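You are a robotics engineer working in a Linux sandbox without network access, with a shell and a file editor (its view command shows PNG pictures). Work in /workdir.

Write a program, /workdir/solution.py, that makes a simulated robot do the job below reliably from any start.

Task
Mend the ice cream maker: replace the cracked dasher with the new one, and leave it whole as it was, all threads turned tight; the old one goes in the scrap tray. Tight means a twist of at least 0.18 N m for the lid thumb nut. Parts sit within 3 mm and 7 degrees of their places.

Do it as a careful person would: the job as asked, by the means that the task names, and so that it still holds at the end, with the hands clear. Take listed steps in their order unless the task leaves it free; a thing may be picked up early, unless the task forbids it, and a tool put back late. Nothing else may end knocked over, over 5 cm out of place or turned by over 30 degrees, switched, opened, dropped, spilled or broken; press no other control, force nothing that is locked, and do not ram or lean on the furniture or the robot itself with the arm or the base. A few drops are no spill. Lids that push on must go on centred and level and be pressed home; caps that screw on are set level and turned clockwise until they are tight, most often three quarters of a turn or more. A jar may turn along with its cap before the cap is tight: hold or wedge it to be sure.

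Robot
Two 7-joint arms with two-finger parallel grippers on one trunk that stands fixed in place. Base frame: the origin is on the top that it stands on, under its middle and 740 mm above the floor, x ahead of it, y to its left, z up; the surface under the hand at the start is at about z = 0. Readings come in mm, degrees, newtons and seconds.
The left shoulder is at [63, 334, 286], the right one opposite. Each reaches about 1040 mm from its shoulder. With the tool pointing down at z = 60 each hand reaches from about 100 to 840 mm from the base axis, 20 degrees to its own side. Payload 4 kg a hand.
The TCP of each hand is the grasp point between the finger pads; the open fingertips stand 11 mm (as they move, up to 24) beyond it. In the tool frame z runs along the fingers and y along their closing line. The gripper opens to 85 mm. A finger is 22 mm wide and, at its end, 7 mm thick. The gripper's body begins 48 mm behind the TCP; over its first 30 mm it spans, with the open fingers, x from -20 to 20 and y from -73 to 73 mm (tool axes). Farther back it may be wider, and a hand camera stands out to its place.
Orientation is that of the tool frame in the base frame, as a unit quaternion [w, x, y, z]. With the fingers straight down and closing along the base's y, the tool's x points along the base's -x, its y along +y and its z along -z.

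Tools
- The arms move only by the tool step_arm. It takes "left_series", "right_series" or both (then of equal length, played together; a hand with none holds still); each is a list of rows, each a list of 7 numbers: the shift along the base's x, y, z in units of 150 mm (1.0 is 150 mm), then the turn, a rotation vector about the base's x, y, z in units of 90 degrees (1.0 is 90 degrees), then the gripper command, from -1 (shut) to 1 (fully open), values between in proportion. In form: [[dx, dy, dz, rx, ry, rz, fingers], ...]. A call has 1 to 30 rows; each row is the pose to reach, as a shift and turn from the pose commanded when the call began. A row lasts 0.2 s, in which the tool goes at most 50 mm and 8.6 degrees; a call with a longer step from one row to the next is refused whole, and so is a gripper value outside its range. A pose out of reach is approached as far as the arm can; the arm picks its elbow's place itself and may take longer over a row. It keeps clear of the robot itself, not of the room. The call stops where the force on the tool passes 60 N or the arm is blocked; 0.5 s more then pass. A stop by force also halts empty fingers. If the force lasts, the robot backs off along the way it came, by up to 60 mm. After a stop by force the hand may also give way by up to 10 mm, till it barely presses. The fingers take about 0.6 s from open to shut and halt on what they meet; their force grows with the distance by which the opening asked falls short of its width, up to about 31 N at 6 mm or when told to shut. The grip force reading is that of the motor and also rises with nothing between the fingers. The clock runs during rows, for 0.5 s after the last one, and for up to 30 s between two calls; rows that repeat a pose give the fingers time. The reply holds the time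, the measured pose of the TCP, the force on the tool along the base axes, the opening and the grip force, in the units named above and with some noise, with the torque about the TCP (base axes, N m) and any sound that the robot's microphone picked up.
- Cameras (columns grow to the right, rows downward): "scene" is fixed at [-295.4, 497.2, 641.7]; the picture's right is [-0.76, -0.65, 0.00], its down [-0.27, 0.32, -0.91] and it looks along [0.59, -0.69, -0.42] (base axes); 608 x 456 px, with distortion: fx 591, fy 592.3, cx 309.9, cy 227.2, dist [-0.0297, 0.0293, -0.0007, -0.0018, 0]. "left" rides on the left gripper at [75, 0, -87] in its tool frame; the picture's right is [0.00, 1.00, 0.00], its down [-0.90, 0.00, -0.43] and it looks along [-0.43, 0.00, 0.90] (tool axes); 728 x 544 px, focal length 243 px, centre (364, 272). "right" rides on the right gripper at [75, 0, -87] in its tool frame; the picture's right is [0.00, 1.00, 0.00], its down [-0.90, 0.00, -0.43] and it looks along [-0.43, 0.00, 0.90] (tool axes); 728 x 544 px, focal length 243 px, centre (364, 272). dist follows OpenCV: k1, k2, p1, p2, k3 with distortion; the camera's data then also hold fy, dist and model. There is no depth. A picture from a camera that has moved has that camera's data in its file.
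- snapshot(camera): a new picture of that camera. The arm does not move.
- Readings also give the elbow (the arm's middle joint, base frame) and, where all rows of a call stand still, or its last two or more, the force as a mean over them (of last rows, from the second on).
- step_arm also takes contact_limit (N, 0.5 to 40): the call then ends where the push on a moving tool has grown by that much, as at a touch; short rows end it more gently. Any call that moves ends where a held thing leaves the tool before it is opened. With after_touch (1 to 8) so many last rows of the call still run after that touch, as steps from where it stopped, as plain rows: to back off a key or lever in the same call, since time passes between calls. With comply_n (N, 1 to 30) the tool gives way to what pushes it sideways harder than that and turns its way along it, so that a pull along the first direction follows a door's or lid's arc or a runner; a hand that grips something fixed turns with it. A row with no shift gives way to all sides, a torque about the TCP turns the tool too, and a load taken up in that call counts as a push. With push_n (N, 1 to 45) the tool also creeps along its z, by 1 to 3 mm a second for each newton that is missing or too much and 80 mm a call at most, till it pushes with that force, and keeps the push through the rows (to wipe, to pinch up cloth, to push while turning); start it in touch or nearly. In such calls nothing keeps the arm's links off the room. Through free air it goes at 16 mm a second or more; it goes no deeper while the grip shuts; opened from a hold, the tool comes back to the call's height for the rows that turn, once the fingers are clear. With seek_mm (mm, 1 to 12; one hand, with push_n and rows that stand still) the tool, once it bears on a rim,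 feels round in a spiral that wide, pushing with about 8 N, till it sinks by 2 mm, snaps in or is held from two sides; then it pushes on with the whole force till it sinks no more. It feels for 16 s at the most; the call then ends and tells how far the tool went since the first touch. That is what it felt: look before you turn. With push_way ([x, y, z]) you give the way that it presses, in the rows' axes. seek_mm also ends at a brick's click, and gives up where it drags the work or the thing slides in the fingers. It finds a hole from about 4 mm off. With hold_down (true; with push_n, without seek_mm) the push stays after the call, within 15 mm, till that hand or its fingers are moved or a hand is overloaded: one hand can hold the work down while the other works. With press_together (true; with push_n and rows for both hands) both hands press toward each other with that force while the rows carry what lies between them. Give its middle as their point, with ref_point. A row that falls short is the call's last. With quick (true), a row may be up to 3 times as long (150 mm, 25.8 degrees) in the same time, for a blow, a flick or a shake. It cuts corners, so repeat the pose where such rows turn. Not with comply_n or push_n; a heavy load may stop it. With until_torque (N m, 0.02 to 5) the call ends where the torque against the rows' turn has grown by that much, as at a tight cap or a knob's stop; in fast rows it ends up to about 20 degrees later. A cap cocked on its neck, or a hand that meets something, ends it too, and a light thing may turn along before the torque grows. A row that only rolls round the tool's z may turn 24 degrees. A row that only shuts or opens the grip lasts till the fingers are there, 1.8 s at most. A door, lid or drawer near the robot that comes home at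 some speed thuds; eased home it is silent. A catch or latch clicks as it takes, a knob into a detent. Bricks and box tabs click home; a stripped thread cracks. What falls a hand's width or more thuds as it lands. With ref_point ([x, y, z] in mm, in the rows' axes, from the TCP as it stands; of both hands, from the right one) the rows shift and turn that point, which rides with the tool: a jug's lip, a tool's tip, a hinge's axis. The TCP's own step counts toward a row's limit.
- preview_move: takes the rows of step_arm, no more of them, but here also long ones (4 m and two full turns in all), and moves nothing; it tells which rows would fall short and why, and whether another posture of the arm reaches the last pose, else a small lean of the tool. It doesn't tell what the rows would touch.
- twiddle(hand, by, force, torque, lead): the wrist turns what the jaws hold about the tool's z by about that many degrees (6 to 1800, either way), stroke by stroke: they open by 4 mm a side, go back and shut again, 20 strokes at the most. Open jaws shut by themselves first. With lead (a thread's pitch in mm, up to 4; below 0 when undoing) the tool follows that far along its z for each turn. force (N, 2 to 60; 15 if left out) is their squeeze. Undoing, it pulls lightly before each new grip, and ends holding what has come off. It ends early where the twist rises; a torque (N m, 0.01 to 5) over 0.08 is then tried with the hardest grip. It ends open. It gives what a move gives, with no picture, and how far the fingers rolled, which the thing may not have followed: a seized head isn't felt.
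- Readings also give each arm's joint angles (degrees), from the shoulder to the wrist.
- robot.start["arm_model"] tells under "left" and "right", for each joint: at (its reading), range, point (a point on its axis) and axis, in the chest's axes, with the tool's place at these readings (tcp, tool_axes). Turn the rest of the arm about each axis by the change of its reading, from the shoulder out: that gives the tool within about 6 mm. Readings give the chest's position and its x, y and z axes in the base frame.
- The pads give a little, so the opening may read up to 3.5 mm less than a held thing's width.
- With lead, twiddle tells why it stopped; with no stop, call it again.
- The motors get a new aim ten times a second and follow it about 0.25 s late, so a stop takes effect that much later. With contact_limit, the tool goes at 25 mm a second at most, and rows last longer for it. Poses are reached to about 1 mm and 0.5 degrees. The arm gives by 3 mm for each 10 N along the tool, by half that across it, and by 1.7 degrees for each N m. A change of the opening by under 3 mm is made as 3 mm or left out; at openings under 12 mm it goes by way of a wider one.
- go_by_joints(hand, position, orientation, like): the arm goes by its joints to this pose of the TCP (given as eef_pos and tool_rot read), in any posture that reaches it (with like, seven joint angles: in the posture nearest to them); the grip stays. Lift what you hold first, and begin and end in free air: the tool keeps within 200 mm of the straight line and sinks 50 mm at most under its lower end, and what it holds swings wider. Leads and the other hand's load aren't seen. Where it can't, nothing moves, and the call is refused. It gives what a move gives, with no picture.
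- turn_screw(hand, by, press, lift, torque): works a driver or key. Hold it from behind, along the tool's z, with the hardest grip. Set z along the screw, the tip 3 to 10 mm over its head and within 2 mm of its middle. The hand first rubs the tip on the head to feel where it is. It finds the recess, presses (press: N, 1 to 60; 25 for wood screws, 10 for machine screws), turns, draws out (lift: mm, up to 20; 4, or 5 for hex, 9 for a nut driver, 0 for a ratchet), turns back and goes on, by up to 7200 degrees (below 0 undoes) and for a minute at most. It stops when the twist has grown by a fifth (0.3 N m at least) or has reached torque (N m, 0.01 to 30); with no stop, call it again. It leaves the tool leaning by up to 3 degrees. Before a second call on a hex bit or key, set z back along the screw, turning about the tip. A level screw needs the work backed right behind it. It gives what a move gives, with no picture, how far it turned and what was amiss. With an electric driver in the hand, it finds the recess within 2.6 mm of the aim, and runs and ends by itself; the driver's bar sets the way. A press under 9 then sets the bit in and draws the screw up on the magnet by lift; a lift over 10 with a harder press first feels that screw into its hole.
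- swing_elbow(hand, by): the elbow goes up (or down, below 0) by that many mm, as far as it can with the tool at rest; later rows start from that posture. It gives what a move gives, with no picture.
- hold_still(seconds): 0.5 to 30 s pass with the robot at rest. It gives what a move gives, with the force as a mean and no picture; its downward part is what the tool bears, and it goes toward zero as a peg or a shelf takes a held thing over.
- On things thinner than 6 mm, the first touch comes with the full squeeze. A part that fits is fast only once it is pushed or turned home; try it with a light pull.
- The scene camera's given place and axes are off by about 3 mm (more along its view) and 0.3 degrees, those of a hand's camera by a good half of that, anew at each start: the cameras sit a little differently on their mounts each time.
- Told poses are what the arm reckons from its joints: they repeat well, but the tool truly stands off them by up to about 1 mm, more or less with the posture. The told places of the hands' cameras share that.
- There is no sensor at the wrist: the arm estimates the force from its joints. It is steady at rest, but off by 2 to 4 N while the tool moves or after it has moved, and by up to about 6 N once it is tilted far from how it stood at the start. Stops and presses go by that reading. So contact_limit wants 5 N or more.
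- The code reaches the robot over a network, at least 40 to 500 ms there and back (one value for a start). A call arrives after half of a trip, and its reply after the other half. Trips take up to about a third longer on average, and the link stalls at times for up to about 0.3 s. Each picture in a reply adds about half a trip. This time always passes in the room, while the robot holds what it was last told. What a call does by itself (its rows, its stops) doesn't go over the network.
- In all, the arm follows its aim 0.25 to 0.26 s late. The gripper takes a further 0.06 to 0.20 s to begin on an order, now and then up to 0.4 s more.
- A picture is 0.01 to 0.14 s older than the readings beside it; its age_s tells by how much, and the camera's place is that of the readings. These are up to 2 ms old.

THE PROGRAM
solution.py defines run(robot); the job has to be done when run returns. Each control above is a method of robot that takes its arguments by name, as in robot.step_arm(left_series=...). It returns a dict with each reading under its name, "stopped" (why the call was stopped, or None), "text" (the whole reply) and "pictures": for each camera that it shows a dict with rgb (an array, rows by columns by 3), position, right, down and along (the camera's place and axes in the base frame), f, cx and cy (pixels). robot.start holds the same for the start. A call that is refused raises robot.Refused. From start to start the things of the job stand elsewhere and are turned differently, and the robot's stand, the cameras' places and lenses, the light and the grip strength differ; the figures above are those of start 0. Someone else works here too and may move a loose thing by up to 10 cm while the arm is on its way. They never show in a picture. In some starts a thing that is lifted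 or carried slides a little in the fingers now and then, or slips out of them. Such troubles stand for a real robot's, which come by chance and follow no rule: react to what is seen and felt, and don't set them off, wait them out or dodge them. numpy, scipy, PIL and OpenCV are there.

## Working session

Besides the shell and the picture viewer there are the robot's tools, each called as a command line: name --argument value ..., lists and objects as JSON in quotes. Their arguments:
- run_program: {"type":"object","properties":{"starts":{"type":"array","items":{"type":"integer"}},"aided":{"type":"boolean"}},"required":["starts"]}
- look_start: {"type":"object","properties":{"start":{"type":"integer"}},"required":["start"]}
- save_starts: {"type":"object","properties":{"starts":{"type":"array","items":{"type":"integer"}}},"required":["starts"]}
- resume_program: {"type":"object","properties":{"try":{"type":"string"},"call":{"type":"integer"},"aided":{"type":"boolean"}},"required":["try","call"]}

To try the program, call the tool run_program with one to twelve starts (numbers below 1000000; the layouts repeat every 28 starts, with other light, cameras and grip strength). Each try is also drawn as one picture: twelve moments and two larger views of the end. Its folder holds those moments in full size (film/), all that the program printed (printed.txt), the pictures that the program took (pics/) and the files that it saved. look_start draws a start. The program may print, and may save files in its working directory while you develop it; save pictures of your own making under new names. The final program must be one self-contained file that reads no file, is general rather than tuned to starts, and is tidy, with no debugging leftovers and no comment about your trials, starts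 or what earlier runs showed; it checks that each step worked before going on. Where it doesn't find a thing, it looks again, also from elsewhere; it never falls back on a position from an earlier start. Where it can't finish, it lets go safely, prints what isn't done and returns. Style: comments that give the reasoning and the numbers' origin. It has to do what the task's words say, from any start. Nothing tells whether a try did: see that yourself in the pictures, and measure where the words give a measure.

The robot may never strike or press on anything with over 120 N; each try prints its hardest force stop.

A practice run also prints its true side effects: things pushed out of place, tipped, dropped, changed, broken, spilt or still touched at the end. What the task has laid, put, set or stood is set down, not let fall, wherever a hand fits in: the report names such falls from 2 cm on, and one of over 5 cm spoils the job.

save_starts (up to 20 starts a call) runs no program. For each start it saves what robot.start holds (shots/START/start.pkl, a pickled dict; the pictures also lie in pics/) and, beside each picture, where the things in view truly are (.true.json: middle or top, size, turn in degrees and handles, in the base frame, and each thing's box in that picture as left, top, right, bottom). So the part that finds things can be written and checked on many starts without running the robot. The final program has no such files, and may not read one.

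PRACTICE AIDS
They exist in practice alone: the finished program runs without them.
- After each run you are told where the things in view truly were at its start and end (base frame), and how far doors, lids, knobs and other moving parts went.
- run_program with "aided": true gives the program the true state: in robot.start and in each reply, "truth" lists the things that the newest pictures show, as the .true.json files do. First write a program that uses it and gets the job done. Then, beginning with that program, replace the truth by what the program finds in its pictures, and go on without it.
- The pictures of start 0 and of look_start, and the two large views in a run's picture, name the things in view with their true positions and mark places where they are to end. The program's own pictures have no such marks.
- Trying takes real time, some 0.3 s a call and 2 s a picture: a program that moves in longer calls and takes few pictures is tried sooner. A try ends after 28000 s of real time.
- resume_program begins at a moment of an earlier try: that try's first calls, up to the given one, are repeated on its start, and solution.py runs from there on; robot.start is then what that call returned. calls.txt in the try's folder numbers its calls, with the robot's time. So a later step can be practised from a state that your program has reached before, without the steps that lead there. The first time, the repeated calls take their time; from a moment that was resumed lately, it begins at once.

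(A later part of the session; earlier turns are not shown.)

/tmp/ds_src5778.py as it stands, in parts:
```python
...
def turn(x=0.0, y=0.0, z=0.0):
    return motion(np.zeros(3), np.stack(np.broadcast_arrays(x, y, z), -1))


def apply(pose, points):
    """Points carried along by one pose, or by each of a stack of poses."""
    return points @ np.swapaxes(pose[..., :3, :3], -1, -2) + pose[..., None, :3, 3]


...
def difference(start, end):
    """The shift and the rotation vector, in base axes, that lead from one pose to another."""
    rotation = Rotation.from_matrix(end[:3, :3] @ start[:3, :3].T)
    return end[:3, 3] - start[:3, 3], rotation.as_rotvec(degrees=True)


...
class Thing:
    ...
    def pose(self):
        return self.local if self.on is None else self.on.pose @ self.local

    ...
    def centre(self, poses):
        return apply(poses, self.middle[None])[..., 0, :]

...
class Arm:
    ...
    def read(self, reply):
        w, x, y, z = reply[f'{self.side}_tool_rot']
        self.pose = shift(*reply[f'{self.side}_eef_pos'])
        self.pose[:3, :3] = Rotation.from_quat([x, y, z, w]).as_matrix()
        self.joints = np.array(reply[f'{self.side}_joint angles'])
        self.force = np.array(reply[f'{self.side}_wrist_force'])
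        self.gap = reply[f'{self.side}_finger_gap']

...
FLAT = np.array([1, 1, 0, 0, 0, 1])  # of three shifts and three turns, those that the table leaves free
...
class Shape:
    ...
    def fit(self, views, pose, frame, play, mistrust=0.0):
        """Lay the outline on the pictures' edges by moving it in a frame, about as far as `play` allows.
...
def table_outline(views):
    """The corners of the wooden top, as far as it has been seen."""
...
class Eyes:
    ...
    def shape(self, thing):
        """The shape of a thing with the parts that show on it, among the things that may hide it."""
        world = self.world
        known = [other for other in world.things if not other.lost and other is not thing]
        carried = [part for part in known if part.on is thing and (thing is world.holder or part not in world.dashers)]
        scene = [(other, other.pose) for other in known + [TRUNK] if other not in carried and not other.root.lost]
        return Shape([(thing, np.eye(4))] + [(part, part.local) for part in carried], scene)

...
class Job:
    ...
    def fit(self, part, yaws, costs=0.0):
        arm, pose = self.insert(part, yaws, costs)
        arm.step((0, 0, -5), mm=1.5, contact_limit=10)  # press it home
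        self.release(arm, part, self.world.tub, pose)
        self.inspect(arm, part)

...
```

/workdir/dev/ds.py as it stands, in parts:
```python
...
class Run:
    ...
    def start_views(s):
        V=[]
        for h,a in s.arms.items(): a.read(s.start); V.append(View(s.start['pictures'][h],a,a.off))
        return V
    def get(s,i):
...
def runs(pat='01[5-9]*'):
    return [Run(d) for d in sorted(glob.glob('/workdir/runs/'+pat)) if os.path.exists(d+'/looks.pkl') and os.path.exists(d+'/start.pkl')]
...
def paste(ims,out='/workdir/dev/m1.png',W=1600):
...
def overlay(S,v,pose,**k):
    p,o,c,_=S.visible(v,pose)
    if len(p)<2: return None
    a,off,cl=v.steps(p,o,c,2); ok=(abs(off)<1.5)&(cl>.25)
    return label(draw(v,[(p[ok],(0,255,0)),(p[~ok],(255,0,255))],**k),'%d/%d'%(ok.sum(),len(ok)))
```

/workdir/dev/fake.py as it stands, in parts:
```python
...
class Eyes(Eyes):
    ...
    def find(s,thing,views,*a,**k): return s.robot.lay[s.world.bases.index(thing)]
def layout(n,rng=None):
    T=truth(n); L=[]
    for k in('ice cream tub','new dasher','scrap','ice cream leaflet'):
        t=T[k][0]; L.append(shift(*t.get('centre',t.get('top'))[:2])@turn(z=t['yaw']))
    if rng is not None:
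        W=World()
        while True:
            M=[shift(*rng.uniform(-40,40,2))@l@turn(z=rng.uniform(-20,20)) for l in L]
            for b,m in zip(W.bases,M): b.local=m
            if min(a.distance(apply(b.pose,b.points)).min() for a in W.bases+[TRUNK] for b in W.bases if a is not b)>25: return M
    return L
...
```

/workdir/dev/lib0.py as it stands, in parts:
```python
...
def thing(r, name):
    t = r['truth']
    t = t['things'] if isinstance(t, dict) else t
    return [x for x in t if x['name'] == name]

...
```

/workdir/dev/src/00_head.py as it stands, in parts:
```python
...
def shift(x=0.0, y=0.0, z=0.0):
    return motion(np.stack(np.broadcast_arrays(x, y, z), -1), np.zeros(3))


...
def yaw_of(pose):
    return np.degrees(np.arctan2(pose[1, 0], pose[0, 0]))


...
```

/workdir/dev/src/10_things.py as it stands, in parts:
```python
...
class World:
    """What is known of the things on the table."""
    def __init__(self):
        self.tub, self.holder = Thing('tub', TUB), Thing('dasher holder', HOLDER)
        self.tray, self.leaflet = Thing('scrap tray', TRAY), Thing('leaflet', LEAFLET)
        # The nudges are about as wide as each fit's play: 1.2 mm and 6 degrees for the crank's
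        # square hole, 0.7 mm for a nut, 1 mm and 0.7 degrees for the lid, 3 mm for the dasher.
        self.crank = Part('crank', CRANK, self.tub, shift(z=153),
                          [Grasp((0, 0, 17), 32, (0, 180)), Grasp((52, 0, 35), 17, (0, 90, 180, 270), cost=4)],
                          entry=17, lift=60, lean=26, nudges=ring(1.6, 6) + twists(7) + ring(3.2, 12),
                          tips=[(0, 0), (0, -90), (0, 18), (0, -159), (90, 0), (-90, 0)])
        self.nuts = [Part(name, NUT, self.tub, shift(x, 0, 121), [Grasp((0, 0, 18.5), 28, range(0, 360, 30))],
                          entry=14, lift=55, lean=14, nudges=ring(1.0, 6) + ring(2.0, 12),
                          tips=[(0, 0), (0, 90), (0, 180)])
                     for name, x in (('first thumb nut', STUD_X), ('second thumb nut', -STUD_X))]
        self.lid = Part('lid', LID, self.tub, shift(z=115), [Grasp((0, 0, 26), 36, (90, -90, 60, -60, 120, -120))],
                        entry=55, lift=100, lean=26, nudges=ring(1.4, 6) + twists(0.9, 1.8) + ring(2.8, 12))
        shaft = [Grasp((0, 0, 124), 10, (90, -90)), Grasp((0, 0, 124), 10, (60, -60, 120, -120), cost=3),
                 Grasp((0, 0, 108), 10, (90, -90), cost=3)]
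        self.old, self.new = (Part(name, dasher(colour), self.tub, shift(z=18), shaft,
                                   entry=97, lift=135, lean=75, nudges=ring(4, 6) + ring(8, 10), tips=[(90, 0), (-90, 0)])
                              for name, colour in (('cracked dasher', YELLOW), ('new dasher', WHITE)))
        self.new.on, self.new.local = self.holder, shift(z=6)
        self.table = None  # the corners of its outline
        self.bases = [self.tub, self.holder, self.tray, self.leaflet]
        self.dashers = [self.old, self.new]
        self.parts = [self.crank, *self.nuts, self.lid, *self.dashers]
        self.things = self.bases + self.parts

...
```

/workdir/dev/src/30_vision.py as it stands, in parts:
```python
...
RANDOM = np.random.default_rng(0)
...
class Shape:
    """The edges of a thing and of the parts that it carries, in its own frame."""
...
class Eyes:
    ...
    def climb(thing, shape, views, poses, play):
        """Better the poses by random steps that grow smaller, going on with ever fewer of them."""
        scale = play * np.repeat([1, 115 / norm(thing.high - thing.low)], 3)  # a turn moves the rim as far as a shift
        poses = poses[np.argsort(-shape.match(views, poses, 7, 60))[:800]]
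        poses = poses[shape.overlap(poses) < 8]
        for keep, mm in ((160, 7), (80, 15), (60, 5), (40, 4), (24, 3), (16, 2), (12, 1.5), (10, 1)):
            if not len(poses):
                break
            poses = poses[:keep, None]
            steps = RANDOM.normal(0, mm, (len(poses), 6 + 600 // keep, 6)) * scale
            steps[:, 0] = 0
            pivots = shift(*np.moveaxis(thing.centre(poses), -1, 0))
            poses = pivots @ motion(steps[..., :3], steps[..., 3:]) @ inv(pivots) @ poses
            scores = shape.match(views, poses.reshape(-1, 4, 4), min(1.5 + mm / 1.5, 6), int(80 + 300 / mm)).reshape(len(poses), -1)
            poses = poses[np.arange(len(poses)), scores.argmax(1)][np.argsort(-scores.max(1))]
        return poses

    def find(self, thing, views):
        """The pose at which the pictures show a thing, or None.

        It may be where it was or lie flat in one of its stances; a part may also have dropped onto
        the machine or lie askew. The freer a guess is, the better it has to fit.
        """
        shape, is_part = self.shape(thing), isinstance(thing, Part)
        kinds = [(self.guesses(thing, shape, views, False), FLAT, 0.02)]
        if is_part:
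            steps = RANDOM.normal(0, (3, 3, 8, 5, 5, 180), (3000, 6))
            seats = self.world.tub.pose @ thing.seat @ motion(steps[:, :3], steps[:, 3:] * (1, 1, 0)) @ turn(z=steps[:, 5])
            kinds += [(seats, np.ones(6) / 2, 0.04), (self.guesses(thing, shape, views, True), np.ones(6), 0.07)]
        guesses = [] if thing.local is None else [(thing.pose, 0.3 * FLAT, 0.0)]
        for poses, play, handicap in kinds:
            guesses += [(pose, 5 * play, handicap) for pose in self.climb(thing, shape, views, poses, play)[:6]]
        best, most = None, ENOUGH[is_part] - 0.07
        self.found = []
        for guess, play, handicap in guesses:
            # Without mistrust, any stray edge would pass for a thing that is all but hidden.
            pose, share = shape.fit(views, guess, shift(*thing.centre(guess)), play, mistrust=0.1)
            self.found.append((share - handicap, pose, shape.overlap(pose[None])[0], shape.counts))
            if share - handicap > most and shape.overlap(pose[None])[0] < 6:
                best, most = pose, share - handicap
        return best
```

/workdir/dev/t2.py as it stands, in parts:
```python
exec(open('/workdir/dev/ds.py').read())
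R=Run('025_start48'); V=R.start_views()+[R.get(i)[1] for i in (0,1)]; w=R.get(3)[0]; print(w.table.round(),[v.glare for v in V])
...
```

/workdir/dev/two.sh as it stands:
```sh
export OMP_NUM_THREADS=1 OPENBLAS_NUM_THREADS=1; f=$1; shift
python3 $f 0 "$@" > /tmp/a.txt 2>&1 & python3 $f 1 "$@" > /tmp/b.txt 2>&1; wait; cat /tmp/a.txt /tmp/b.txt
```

View /workdir/dev/m1.png

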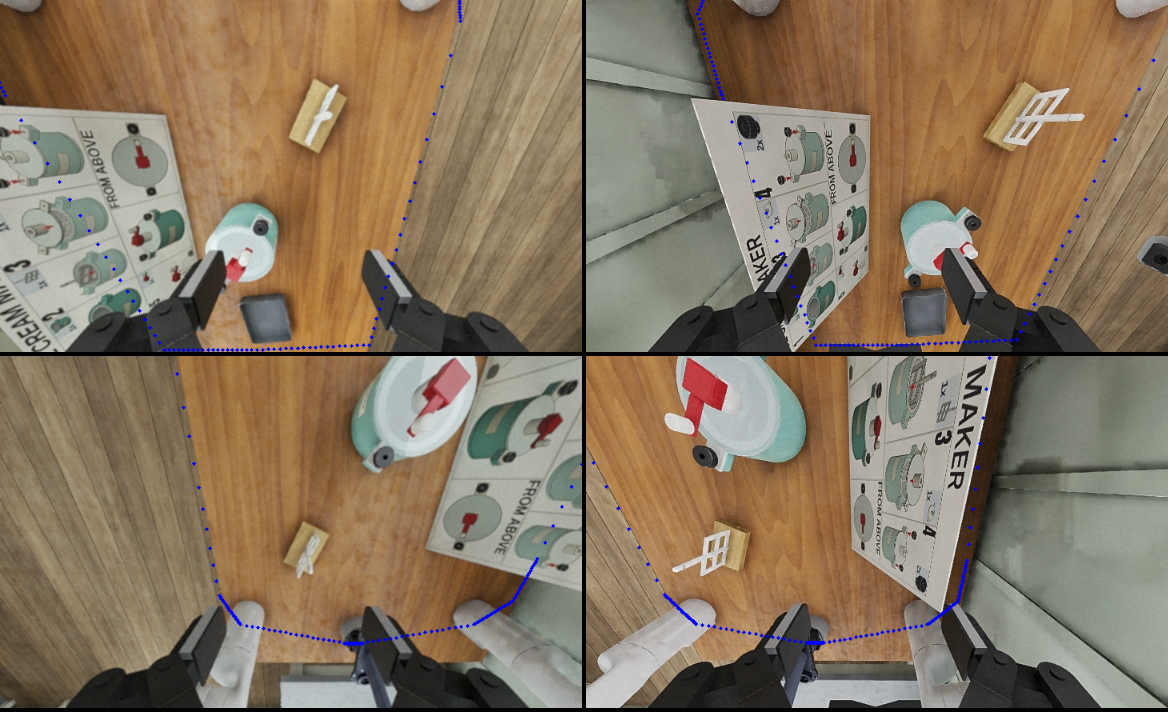

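```bash
cd /workdir/dev; pkill -f tfind.py; sed -i 's/self.bases = \[self.tub, self.holder, self.tray, self.leaflet\]/self.bases = [self.leaflet, self.tub, self.holder, self.tray]  # in the order in which they are looked for/' src/10_things.py; sed -i "s/for k in('ice cream tub','new dasher','scrap','ice cream leaflet'):/for k in('ice cream leaflet','ice cream tub','new dasher','scrap'):/" fake.py
cat > tfind.py <<'E'
exec(open('/workdir/dev/ds.py').read())
import copy
k=int(sys.argv[1])
for r in [r for p in sys.argv[2:] for r in runs(p)][k::2]:
    V=r.start_views()+[r.get(i)[1] for i in (0,1)]; T=r.get(1)[0]; w=World(); w.table=table_outline(V); E=Eyes(None,w); o=[]; t0=time.time()
    V=[v for v in V if v.glare<.15] or V
    for t,tt in zip(w.bases,T.bases):
        p=E.find(t,V)
        if p is None: o.append('NONE%.2f'%max([f[0] for f in E.found],default=0)); t.local=tt.local; t.lost=False; continue
        sh=max(f[0] for f in E.found if f[1] is p); t.local=p; t.lost=False; d=difference(p if tt.local is None else tt.pose,p)
        e=norm(d[0]),abs(d[1][2] if t in(w.tub,w.leaflet) else (d[1][2]+90)%180-90)
        o.append('%.2f'%sh+(' (BAD %.0f %.0f)'%e if e[0]>4 or e[1]>2 else ''))
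    o.append('| false')
    for t in list(w.bases):
        c=copy.copy(t); w.things.append(c); t.local=None; t.lost=True; E.find(t,V); o.append('%.2f'%max([f[0] for f in E.found if f[2]<6],default=0)); t.local=c.local; t.lost=False; w.things.remove(c)
    print('%-11s'%r.name,*o,flush=True)
E
bash two.sh tfind.py '024*' '021*' '019_start[35]' '019_start14' '017_start7' '015*'
```

```text
024_start29 0.75 0.69 0.68 0.76 | false 0.75 0.00 0.15 0.76
024_start34 0.65 0.63 0.61 0.75 | false 0.65 0.00 0.17 0.75
024_start37 0.76 0.67 0.66 0.75 | false 0.55 0.00 0.21 0.75
024_start39 0.76 0.66 0.64 0.74 | false 0.76 0.00 0.27 0.74
024_start43 0.71 0.69 0.67 0.71 | false 0.71 0.00 0.18 0.71
024_start46 0.64 0.57 0.71 0.69 | false 0.43 0.00 0.31 0.69
021_start13 0.77 0.66 0.70 0.74 | false 0.77 0.06 0.24 0.75
021_start22 0.65 0.67 0.74 0.73 | false 0.65 0.00 0.00 0.73
019_start3  0.75 0.70 0.67 0.80 | false 0.76 0.00 0.00 0.80
019_start14 0.75 0.68 0.64 0.78 | false 0.21 0.00 0.18 0.78
015_start28 0.77 0.69 0.77 0.73 | false 0.45 0.00 0.22 0.73
024_start32 0.51 (BAD 2 180) 0.60 0.70 0.72 | false 0.69 0.00 0.28 0.72
024_start36 0.71 0.62 0.64 0.71 | false 0.57 0.00 0.31 0.71
024_start38 0.70 0.60 (BAD 1 180) 0.72 0.79 | false 0.71 0.00 0.00 0.79
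024_start40 0.75 0.67 0.59 0.82 | false 0.75 0.00 0.36 0.82
024_start45 0.67 0.69 0.64 0.72 | false 0.58 0.00 0.28 0.72
024_start48 0.71 0.63 0.78 0.68 | false 0.71 0.00 0.16 0.71
021_start2  0.76 0.68 0.71 0.77 | false 0.26 0.00 0.30 0.77
021_start5  0.66 0.64 0.68 0.78 | false 0.66 0.00 0.31 0.78
019_start5  0.65 0.63 0.66 0.78 | false 0.46 0.00 0.29 0.78
017_start7  0.63 0.66 0.73 0.75 | false 0.34 0.00 0.00 0.75
```

```bash
cd /workdir/dev; python3 - <<'E'
p='src/30_vision.py'; s=open(p).read()
s=s.replace('''            poses = poses[np.arange(len(poses)), scores.argmax(1)][np.argsort(-scores.max(1))]
''','''            poses = poses[np.arange(len(poses)), scores.argmax(1)][np.argsort(-scores.max(1))]
            marks = apply(poses, thing.corners[[0, -1]]).reshape(len(poses), 1, -1)
            poses = poses[~np.tril(norm(marks - marks[:, 0], axis=2) < 6, -1).any(1)]  # of alike ones, the best
''')
s=s.replace('''        for poses, play, handicap in kinds:
            guesses += [(pose, 5 * play, handicap) for pose in self.climb(thing, shape, views, poses, play)[:6]]
''','''        for poses, play, handicap in kinds:  # most things look much the same half a turn round, so that is tried too
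            poses = self.climb(thing, shape, views, poses, play)
            guesses += [(pose, 5 * play, handicap) for pose in (*poses[:5], *poses[:2] @ turn(z=180))]
''')
open(p,'w').write(s)
s=open('tfind.py').read()
s=s.replace("c=copy.copy(t); w.things.append(c);","c=copy.copy(t); ov=Shape.overlap; Shape.overlap=lambda S,P: ov(S,P)+99*(norm(t.centre(P)-t.centre(c.local),axis=1)<(250 if t is w.leaflet else 90));").replace("w.things.remove(c)","Shape.overlap=ov")
open('tfind.py','w').write(s)
E
bash two.sh tfind.py '024*' '021*' '019_start[35]' '019_start14' '017_start7' '015*' | paste - -
```

```text
024_start29 0.75 0.69 0.68 0.76 | false 0.45 0.60 0.13 0.70	024_start34 0.65 0.63 0.61 0.75 | false 0.65 0.37 0.00 0.75
024_start37 0.76 0.67 0.65 0.75 | false 0.76 0.67 0.00 0.39	024_start39 0.76 0.66 0.64 0.74 | false 0.54 0.54 0.00 0.44
024_start43 0.71 0.69 0.67 0.71 | false 0.42 0.69 0.67 0.71	024_start46 0.64 0.57 0.71 0.69 | false 0.43 0.57 0.27 0.69
021_start13 0.77 0.66 0.71 0.75 | false 0.77 0.22 0.00 0.74	021_start22 0.65 0.67 0.74 0.73 | false 0.41 0.67 0.00 0.68
019_start3  0.75 0.70 0.67 0.80 | false 0.75 0.70 0.00 0.80	019_start14 0.75 0.68 0.64 0.78 | false 0.42 0.57 0.64 0.78
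015_start28 0.77 0.69 0.77 0.73 | false 0.52 0.69 0.25 0.34	024_start32 0.69 0.60 0.70 0.72 | false 0.69 0.08 0.00 0.73
024_start36 0.71 0.62 0.65 0.71 | false 0.25 0.00 0.64 0.63	024_start38 0.70 0.68 0.72 0.79 | false 0.31 0.68 0.72 0.79
024_start40 0.75 0.67 0.59 0.82 | false 0.75 0.25 0.36 0.70	024_start45 0.67 0.69 0.64 0.72 | false 0.27 0.70 0.30 0.36
024_start48 0.49 (BAD 51 0) 0.63 0.78 0.57 (BAD 553 9) | false 0.19 0.63 0.78 0.68	021_start2  0.76 0.68 0.71 0.77 | false 0.76 0.68 0.71 0.77
021_start5  0.65 0.64 0.68 0.77 | false 0.40 0.64 0.31 0.78	019_start5  0.65 0.63 0.66 0.78 | false 0.39 0.63 0.30 0.78
017_start7  0.62 0.66 0.73 0.76 | false 0.20 0.66 0.00 0.50	
```

```bash
cd /workdir/dev; sed -i 's/+99\*(norm/+9999*(norm/' tfind.py; cat > tfind2.py <<'E'
exec(open('/workdir/dev/ds.py').read())
k=int(sys.argv[1]); N=int(sys.argv[2]); I=list(map(int,sys.argv[3])); bad=np.zeros(4,int); n=0; t0=time.time()
for r in [r for p in ('024*','021*','019_start[35]','019_start14','017_start7','015*') for r in runs(p)][k::2]:
    V=r.start_views()+[r.get(i)[1] for i in (0,1)]; T=r.get(1)[0]; w=World(); w.table=table_outline(V); E=Eyes(None,w); o=[]
    V=[v for v in V if v.glare<.15] or V; n+=N
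    for j,(t,tt) in enumerate(zip(w.bases,T.bases)):
        if tt.local is None: tt.local=E.find(t,V)
        for _ in range(N*(j in I)):
            p=E.find(t,V)
            if p is None: o.append('%d NONE'%j); bad[j]+=1; continue
            sh=max(f[0] for f in E.found if f[1] is p); d=difference(tt.pose,p)
            e=norm(d[0]),abs(d[1][2] if t in(w.tub,w.leaflet) else (d[1][2]+90)%180-90)
            if e[0]>5 or e[1]>2: o.append('%d %.2f (%.0f %.0f)'%(j,sh,*e)); bad[j]+=1
        t.local=tt.local; t.lost=False
    if o: print('%-11s'%r.name,*o,flush=True)
print(bad,'of',n,'%.1f s each'%((time.time()-t0)/n/len(I)))
E
bash two.sh tfind2.py 4 0
python3 - <<'E'
p='src/30_vision.py'; s=open(p).read()
s=s.replace('''        """Better the poses by random steps that grow smaller, going on with ever fewer of them."""
''','''        """Better the poses by random steps that grow smaller, going on with ever fewer of them.

        Now and then a step goes far along one of the thing's own axes, as a straight edge fits anywhere along itself.
        """
''')
s=s.replace("steps = RANDOM.normal(0, mm, (len(poses), 6 + 600 // keep, 6)) * scale","steps = RANDOM.standard_cauchy((len(poses), 6 + 600 // keep, 6)) * scale * mm / 2")
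s=s.replace("pivots = shift(*np.moveaxis(thing.centre(poses), -1, 0))","pivots = shift(*np.moveaxis(thing.centre(poses), -1, 0)) @ turn(z=yaw_of(poses))")
open(p,'w').write(s)
p='src/00_head.py'; s=open(p).read()
s=s.replace("np.arctan2(pose[1, 0], pose[0, 0])","np.arctan2(pose[..., 1, 0], pose[..., 0, 0])")
open(p,'w').write(s)
E
echo; bash two.sh tfind2.py 4 0
```

```text
024_start37 0 0.58 (17 0) 0 0.62 (8 0)
024_start39 0 0.54 (33 0)
024_start43 0 0.47 (1 180)
021_start13 0 0.54 (32 0)
[5 0 0 0] of 44 1.8 s each
024_start32 0 0.46 (33 0)
024_start45 0 0.50 (34 1)
021_start5  0 0.44 (24 0)
[3 0 0 0] of 40 1.8 s each

019_start14 0 0.44 (80 0)
[1 0 0 0] of 44 1.8 s each
024_start45 0 0.47 (38 0)
[1 0 0 0] of 40 1.8 s each
```

```bash
cd /workdir/dev; bash two.sh tfind2.py 3 123;  bash two.sh tfind.py '024*' '021*' | paste - - 
```

```text
[0 0 0 0] of 33 2.4 s each
024_start40 2 NONE 2 NONE
024_start48 3 0.69 (529 9) 3 0.68 (525 9) 3 0.70 (553 9)
[0 0 2 3] of 30 2.5 s each
024_start29 0.75 0.69 0.68 0.76 | false 0.26 0.21 0.14 0.70	024_start34 0.65 0.63 0.61 0.75 | false 0.18 0.09 0.00 0.58
024_start37 0.76 0.67 0.66 0.75 | false 0.20 0.16 0.00 0.74	024_start39 0.76 0.66 0.64 0.74 | false 0.20 0.12 0.27 0.68
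024_start43 0.71 0.69 0.67 0.71 | false 0.28 0.14 0.26 0.69	024_start46 0.64 0.57 0.71 0.69 | false 0.17 0.13 0.30 0.60
021_start13 0.77 0.66 0.71 0.74 | false 0.27 0.14 0.24 0.70	021_start22 0.65 0.67 0.74 0.73 | false 0.42 0.08 0.00 0.68
024_start32 0.69 0.60 0.70 0.72 | false 0.26 0.12 0.00 0.68	024_start36 0.71 0.61 0.64 0.71 | false 0.20 0.19 0.29 0.63
024_start38 0.70 0.68 0.72 0.79 | false 0.19 0.17 0.24 0.60	024_start40 0.75 0.67 NONE0.35 0.82 | false 0.35 0.18 0.36 0.00
024_start45 0.67 0.69 0.64 0.72 | false 0.26 0.14 0.17 0.00	024_start48 0.71 0.63 0.78 0.71 (BAD 553 9) | false 0.24 0.15 0.19 0.68
021_start2  0.76 0.68 0.71 0.77 | false 0.18 0.16 0.30 0.00	021_start5  0.66 0.64 0.68 0.78 | false 0.18 0.16 0.32 0.65
```

```bash
cd /workdir/dev; cat > t2.py <<'E'
exec(open('/workdir/dev/ds.py').read())
import copy
ims=[]
for n,j in (('024_start37',3),('024_start48',3),('024_start40',2)):
    r=Run(n); V=r.start_views()+[r.get(i)[1] for i in (0,1)]; w=r.get(1)[0]; w.table=table_outline(V); E=Eyes(None,w); t=w.bases[j]; P=t.pose
    if j==3:
        ov=Shape.overlap; Shape.overlap=lambda S,Q: ov(S,Q)+9999*(norm(t.centre(Q)-t.centre(t.local),axis=1)<90); P=E.find(t,V); Shape.overlap=ov
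        print(P[:3,3],[f[3] for f in E.found if f[1] is P])
    S=E.shape(t); print(S.fit(V,P,P,FLAT,.1)[1])
    for v in V:
        im=overlay(S,v,P,size=240,margin=25)
        if im is not None: ims.append(im)
paste(ims,W=1300)
E
python3 t2.py
```

```text
[573.84 -55.34   0.  ] [(np.float64(157.6679145956401), np.float64(201.5))]
0.7633315968209313
[ 358.77 -209.3     0.  ] [(np.float64(149.62005101492872), np.float64(205.0))]
0.7121929016092138
0.6141467359223745
```

View /workdir/dev/m1.png

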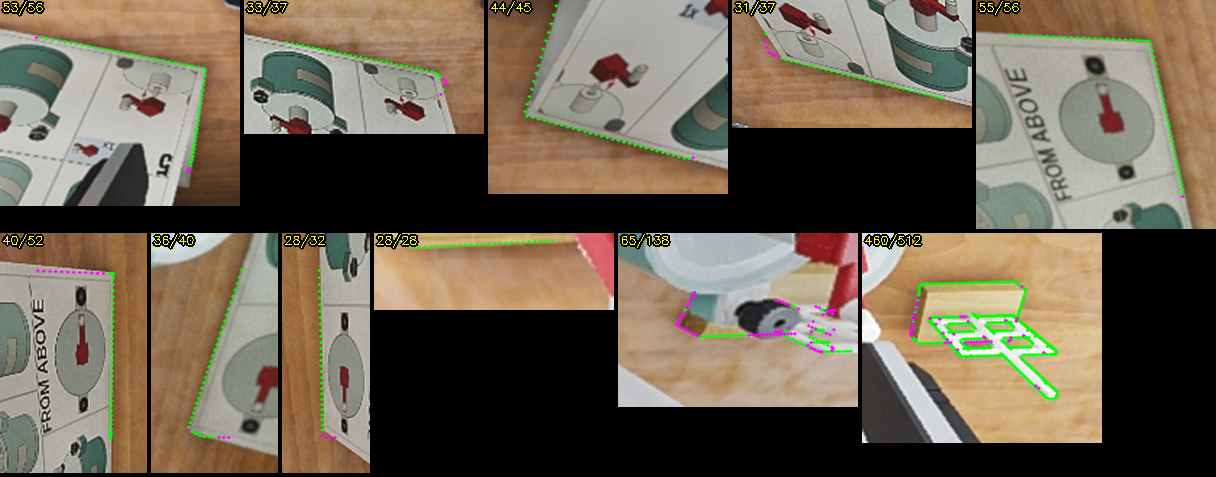

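```bash
cd /workdir; ls dev dev/src; wc -l dev/src/*; cat dev/src/00_head.py dev/src/10_things.py
```

```text
dev:
aid.py
brief.sh
build.sh
cal.py
cal2.py
cal3.py
cols.py
crop.py
dims.py
ds.py
fake.py
fakeall.sh
geo.py
kin.py
lay.py
lib0.py
log.py
m1.png
m2.png
mont.py
plotlay.py
src
src_v1
src_v2
t1.py
t2.py
t3.py
t4.py
t5.py
t6.py
t7.py
t8.py
t9.py
tfind.py
tfind2.py
tfol.py
tfol2.py
two.sh

dev/src:
00_head.py
10_things.py
20_arm.py
30_vision.py
40_plan.py
50_job.py
60_run.py
   79 dev/src/00_head.py
  225 dev/src/10_things.py
  175 dev/src/20_arm.py
  323 dev/src/30_vision.py
  266 dev/src/40_plan.py
  343 dev/src/50_job.py
   55 dev/src/60_run.py
 1466 total
"""Mend the ice cream maker: replace the cracked dasher with the new one.

The order is the leaflet's, backwards and then forwards: crank, thumb nuts and lid come off and
wait on the table, the cracked dasher is laid in the scrap tray, the new one is stood in the can,
and lid, nuts and crank go back on.

Every thing is a model of a few boxes and cylinders. The models serve to find the things in the
pictures, to fit their outlines for an exact place, and to keep the arms clear of them. The hand
looks before each grip and before each setting down, and goes the last stretch by touch. A step
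that meets something unexpected raises Trouble and is planned anew from what is seen then.

Units are mm, degrees and newtons; poses are 4 x 4 matrices, in the base frame unless told otherwise.
"""
from functools import cache
from itertools import product, repeat

import cv2
import numpy as np
from numpy.linalg import inv, norm
from scipy.ndimage import gaussian_filter1d
from scipy.spatial import ConvexHull
from scipy.spatial.transform import Rotation


class Trouble(Exception):
    """A step did not go as expected; the text says what was seen or felt."""


# ---------------------------------------------------------------------------------------- poses

def motion(way, rotation):
    """The pose that turns by a rotation vector and then shifts; stacks of them give a stack."""
    way, rotation = np.broadcast_arrays(way, np.radians(rotation))
    pose = np.tile(np.eye(4), (*way.shape[:-1], 1, 1))
    pose[..., :3, 3] = way
    pose[..., :3, :3] = Rotation.from_rotvec(rotation.reshape(-1, 3).copy()).as_matrix().reshape(*way.shape, 3)
    return pose


def shift(x=0.0, y=0.0, z=0.0):
    return motion(np.stack(np.broadcast_arrays(x, y, z), -1), np.zeros(3))


def turn(x=0.0, y=0.0, z=0.0):
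    return motion(np.zeros(3), np.stack(np.broadcast_arrays(x, y, z), -1))


def apply(pose, points):
    """Points carried along by one pose, or by each of a stack of poses."""
    return points @ np.swapaxes(pose[..., :3, :3], -1, -2) + pose[..., None, :3, 3]


def yaw_of(pose):
    return np.degrees(np.arctan2(pose[..., 1, 0], pose[..., 0, 0]))


def lean_of(tools):
    """How far tool poses lean from pointing straight down."""
    return np.degrees(np.arccos(np.clip(-tools[..., 2, 2], -1, 1)))


def tilt_between(one, other):
    """How far one pose is tipped against another, whatever their yaws."""
    return np.degrees(np.arccos(np.clip(one[2, :3] @ other[2, :3], -1, 1)))


def difference(start, end):
    """The shift and the rotation vector, in base axes, that lead from one pose to another."""
    rotation = Rotation.from_matrix(end[:3, :3] @ start[:3, :3].T)
    return end[:3, 3] - start[:3, 3], rotation.as_rotvec(degrees=True)


def apart(one, other, mm, degrees):
    step, rotation = difference(one, other)
    return norm(step) > mm or norm(rotation) > degrees


DOWN = np.diag([-1.0, 1.0, -1.0, 1.0])  # fingers straight down, closing along y


# --------------------------------------------------------------------------------------- things

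WHITE, PALE, PRINTED, GREY, BLACK, RED, YELLOW, PINE, PLAIN = range(9)  # PLAIN pieces are not looked for


class Piece:
    """A box or an upright cylinder of one colour, in the frame of the thing it belongs to.

    `hollow` makes a vessel of it, open at the top: the thickness of its wall and of its floor.
    """

    def __init__(self, colour, is_round, half, pose, hollow=None):
        self.colour, self.is_round, self.half, self.pose = colour, is_round, np.array(half, float), pose
        self.hollow = hollow

    def distance(self, points):
        """Distance of points (in the piece's own frame) from its surface, negative inside."""
        over = np.abs(points) - self.half
        if self.is_round:
            over = np.stack([np.hypot(points[..., 0], points[..., 1]) - self.half[0], over[..., 2]], -1)
        distance = norm(np.maximum(over, 0), axis=-1) + np.minimum(over.max(-1), 0)
        if self.hollow:
            wall, floor = self.hollow
            to_wall = -over[..., :-1].max(-1) - wall
            to_wall = np.where(to_wall > 0, np.hypot(to_wall, np.maximum(over[..., -1], 0)), to_wall)
            return np.maximum(distance, np.minimum(to_wall, points[..., 2] + self.half[2] - floor))
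        return distance

    def hit(self, eye, rays):
        """At what multiple of its length each ray from the eye meets the piece; infinite if never."""
        rays = np.where(rays == 0, 1e-9, rays)
        middle, spread = -eye / rays, self.half / np.abs(rays)
        if self.is_round:
            square = (rays[:, :2] ** 2).sum(1, keepdims=True)
            middle[:, :2] = nearest = -rays[:, :2] @ eye[:2, None] / square
            chord = nearest ** 2 + (self.half[0] ** 2 - eye[:2] @ eye[:2]) / square
            spread[:, :2] = np.sign(chord) * np.sqrt(np.abs(chord))
        enter, leave = (middle - spread).max(1), (middle + spread).min(1)
        is_open = self.distance(eye + enter[:, None] * rays) > 0.01 if self.hollow else False
        return np.where((enter > 0) & (enter < leave), np.where(is_open, leave, enter), np.inf)

    def edges(self):
        """Rows for points along the edges: place, the two faces' normals, radius and inner depth.

        The flanks of a cylinder depend on the view: they are points of its axis, with a radius.
        """
        axes, depth = np.eye(3), np.median(self.half)
        spacing = max(2.5, depth / 10)

        def along(axis):
            count = int(2 * self.half[axis] / spacing) + 1
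            return np.outer((2 * np.arange(count) + 1) / count - 1, self.half * axes[axis])

        if self.is_round:
            angles = np.linspace(0, 2 * np.pi, int(2 * np.pi * self.half[0] / spacing), endpoint=False)
            sides = np.stack([np.cos(angles), np.sin(angles), 0 * angles], 1)
            rows = [((side + end) * self.half, side, end, 0) for side in sides for end in (axes[2], -axes[2])]
            rows += [(point, axes[0], side, self.half[0]) for point in along(2) for side in (axes[1], -axes[1])]
        else:
            rows = [(point + (first + second) * self.half, first, second, 0) for k in range(3) for point in along(k)
                    for first in (axes[k - 1], -axes[k - 1]) for second in (axes[k - 2], -axes[k - 2])]
        return np.array([np.r_[(*row, depth)] for row in rows])


def box(colour, xs, ys, zs, pose=np.eye(4), hollow=None):
    low, high = np.array([xs, ys, zs], float).T
    return Piece(colour, False, (high - low) / 2, pose @ shift(*(high + low) / 2), hollow)


def cylinder(colour, radius, zs, x=0.0, y=0.0, hollow=None):
    return Piece(colour, True, (radius, radius, (zs[1] - zs[0]) / 2), shift(x, y, np.mean(zs)), hollow)


# The sizes are measured in the hand cameras' pictures. Each origin lies in the underside; x runs
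# along the ears of tub and lid, the crank's arm, the dasher's paddle and the long side of the rest.
STUD_X = 88.0
TUB = [cylinder(PALE, 70.2, (0, 114.6), hollow=(19, 18)), cylinder(PLAIN, 52, (17, 114), hollow=(1, 1)),
       box(PALE, (65, 101.5), (-13.8, 13.8), (96, 114.6)), box(PALE, (-101.5, -65), (-13.8, 13.8), (96, 114.6)),
       cylinder(PLAIN, 3, (115, 135), STUD_X), cylinder(PLAIN, 3, (115, 135), -STUD_X)]
LID = [cylinder(PALE, 70, (0, 5)), box(PALE, (-102.2, 102.2), (-14.1, 14.1), (0, 5)), cylinder(PALE, 18, (5, 38))]
NUT = [cylinder(BLACK, 14, (8.7, 20)), cylinder(BLACK, 9, (0, 8.7))]
CRANK = [box(RED, (-15.7, 15.7), (-15.7, 15.7), (0, 20.7)), box(RED, (0, 60.5), (-6.5, 6.5), (14, 21)),
         cylinder(WHITE, 8.5, (21, 43), 52)]
HOLDER = [box(PINE, (-54.7, 54.7), (-34.7, 34.7), (0, 21))]
TRAY = [box(GREY, (-99, 99), (-69, 69), (0, 30), hollow=(3, 4))]
LEAFLET = [box(PRINTED, (-210, 210), (0, 303), (0, 2), shift(y=-95) @ turn(x=61)),
           box(PRINTED, (-210, 210), (-96, 96), (0, 3))]


def dasher(colour):
    return [cylinder(colour, 5, (2, 135)), box(colour, (-3.5, 3.5), (-3.5, 3.5), (135, 151.5)),
            *[box(colour, (x - 4.8, x + 4.8), (-1.9, 1.9), (16.3, 87.7)) for x in (-43, 43)],
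            *[box(colour, (-47.8, 47.8), (-1.9, 1.9), (z - 4.2, z + 4.2)) for z in (20.5, 52, 83.5)]]


PINCH = 10.0  # the middle of the closed pads' useful length lies this far beyond the TCP


class Grasp:
    """The ways to pinch a part at a point where it is `width` thick, as tool poses in its frame.

    The closing line lies level in the part at one of the yaws; the hand may lean any way about it.
    """

    def __init__(self, point, width, yaws, cost=0.0):
        self.width, self.cost = width, cost
        yaw, lean = np.array(list(product(yaws, range(0, 360, 10)))).T
        self.tools = shift(*point) @ turn(z=yaw) @ DOWN @ turn(y=lean) @ shift(z=-PINCH)


class Thing:
    """A rigid thing. It rests `on` another thing, in a hand or (None) freely in the room.

    tips: turns about x and y that give the stances in which it can lie on the table, handiest first.
    """

    def __init__(self, name, pieces, on=None, local=None, tips=((0, 0),)):
        self.name, self.pieces, self.on, self.local = name, pieces, on, local
        self.lost = local is None  # then it has to be looked for, and its pose is only where it was last
        self.corners = np.vstack([apply(p.pose, np.array(list(product((-1, 1), repeat=3))) * p.half) for p in pieces])
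        self.low, self.high = self.corners.min(0), self.corners.max(0)
        self.middle = (self.low + self.high) / 2
        axes = [np.linspace(a, b, int((b - a) / 20) + 2) for a, b in zip(self.low, self.high)]
        grid = np.array(list(product(*axes)))
        self.points = grid[self.distance(grid, np.eye(4)) < 8]  # a rough cloud for clearance checks
        self.stances = np.array([shift(z=-apply(turn(*tip), self.corners)[:, 2].min()) @ turn(*tip) for tip in tips])

    @property
    def pose(self):
        return self.local if self.on is None else self.on.pose @ self.local

    @property
    def root(self):
        """The thing that this one stands on, or else itself."""
        return self.on if isinstance(self.on, Thing) else self

    def rest(self, on, pose):
        self.on, self.local, self.lost = on, pose if on is None else inv(on.pose) @ pose, False

    def centre(self, poses):
        return apply(poses, self.middle[None])[..., 0, :]

    def distance(self, points, pose=None):
        pose = self.pose if pose is None else pose
        return np.min([p.distance(apply(inv(pose @ p.pose), points)) for p in self.pieces], axis=0)


class Part(Thing):
    """A thing that is handled.

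    seat: its place in the tub's frame; entry: how high over the seat it can first meet the machine;
    lift: the way up from the seat into free air; lean: how far the hand may lean to fit it;
    nudges: offsets to feel round with when it does not go in at once.
    """

    def __init__(self, name, pieces, on, seat, grasps, entry, lift, lean, nudges=(), tips=((0, 0),)):
        super().__init__(name, pieces, on, seat, tips)
        self.seat, self.grasps, self.entry, self.lift, self.lean = seat, grasps, entry, lift, lean
        self.nudges = [np.eye(4), np.eye(4), *nudges]  # the second try follows a new look
        self.width = grasps[0].width  # where it is being held
        self.origin = on, seat  # where it was taken from
        self.fell_from, self.threaded = None, pieces is NUT


def ring(radius, count):
    return [shift(radius * np.cos(a), radius * np.sin(a)) for a in np.linspace(0, 2 * np.pi, count, endpoint=False)]


def twists(*angles):
    return [turn(z=sign * angle) for angle in angles for sign in (1, -1)]


class World:
    """What is known of the things on the table."""

    def __init__(self):
        self.tub, self.holder = Thing('tub', TUB), Thing('dasher holder', HOLDER)
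        self.tray, self.leaflet = Thing('scrap tray', TRAY), Thing('leaflet', LEAFLET)
        # The nudges are about as wide as each fit's play: 1.2 mm and 6 degrees for the crank's
        # square hole, 0.7 mm for a nut, 1 mm and 0.7 degrees for the lid, 3 mm for the dasher.
        self.crank = Part('crank', CRANK, self.tub, shift(z=153),
                          [Grasp((0, 0, 17), 32, (0, 180)), Grasp((52, 0, 35), 17, (0, 90, 180, 270), cost=4)],
                          entry=17, lift=60, lean=26, nudges=ring(1.6, 6) + twists(7) + ring(3.2, 12),
                          tips=[(0, 0), (0, -90), (0, 18), (0, -159), (90, 0), (-90, 0)])
        self.nuts = [Part(name, NUT, self.tub, shift(x, 0, 121), [Grasp((0, 0, 18.5), 28, range(0, 360, 30))],
                          entry=14, lift=55, lean=14, nudges=ring(1.0, 6) + ring(2.0, 12),
                          tips=[(0, 0), (0, 90), (0, 180)])
                     for name, x in (('first thumb nut', STUD_X), ('second thumb nut', -STUD_X))]
        self.lid = Part('lid', LID, self.tub, shift(z=115), [Grasp((0, 0, 26), 36, (90, -90, 60, -60, 120, -120))],
                        entry=55, lift=100, lean=26, nudges=ring(1.4, 6) + twists(0.9, 1.8) + ring(2.8, 12))
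        shaft = [Grasp((0, 0, 124), 10, (90, -90)), Grasp((0, 0, 124), 10, (60, -60, 120, -120), cost=3),
                 Grasp((0, 0, 108), 10, (90, -90), cost=3)]
        self.old, self.new = (Part(name, dasher(colour), self.tub, shift(z=18), shaft,
                                   entry=97, lift=135, lean=75, nudges=ring(4, 6) + ring(8, 10), tips=[(90, 0), (-90, 0)])
                              for name, colour in (('cracked dasher', YELLOW), ('new dasher', WHITE)))
        self.new.on, self.new.local = self.holder, shift(z=6)
        self.table = None  # the corners of its outline
        self.bases = [self.leaflet, self.tub, self.holder, self.tray]  # in the order in which they are looked for
        self.dashers = [self.old, self.new]
        self.parts = [self.crank, *self.nuts, self.lid, *self.dashers]
        self.things = self.bases + self.parts

    def placed(self):
        """The things that have been seen somewhere."""
        return [thing for thing in self.things if thing.root.local is not None]

    def settle(self, thing, pose):
        """Note the pose at which a thing was found, and what it rests on there."""
        if thing is self.tub and thing.local is not None and pose[:3, 0] @ thing.pose[:3, 0] < 0:
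            pose = pose @ turn(z=180)  # without its crank it looks the same either way round
        thing.rest(None, pose)
        if thing in self.parts:
            thing.fell_from = None
            off = inv(self.tub.pose @ thing.seat) @ pose
            in_tray = apply(inv(self.tray.pose) @ pose, thing.corners)
            if norm(off[:2, 3]) < 12 and -6 < off[2, 3] < thing.entry + 5 and tilt_between(off, np.eye(4)) < 25:
                thing.rest(self.tub, pose)
            elif thing is self.new and norm((pose - self.holder.pose)[:3, 3]) < 12 and pose[2, 2] > 0.9:
                thing.rest(self.holder, pose)
            elif thing is self.old and (np.abs(in_tray) < self.tray.high + 2).all():
                thing.rest(self.tray, pose)
            thing.threaded = thing.threaded and thing.on is self.tub
            if thing.threaded:
                thing.local = thing.seat
```

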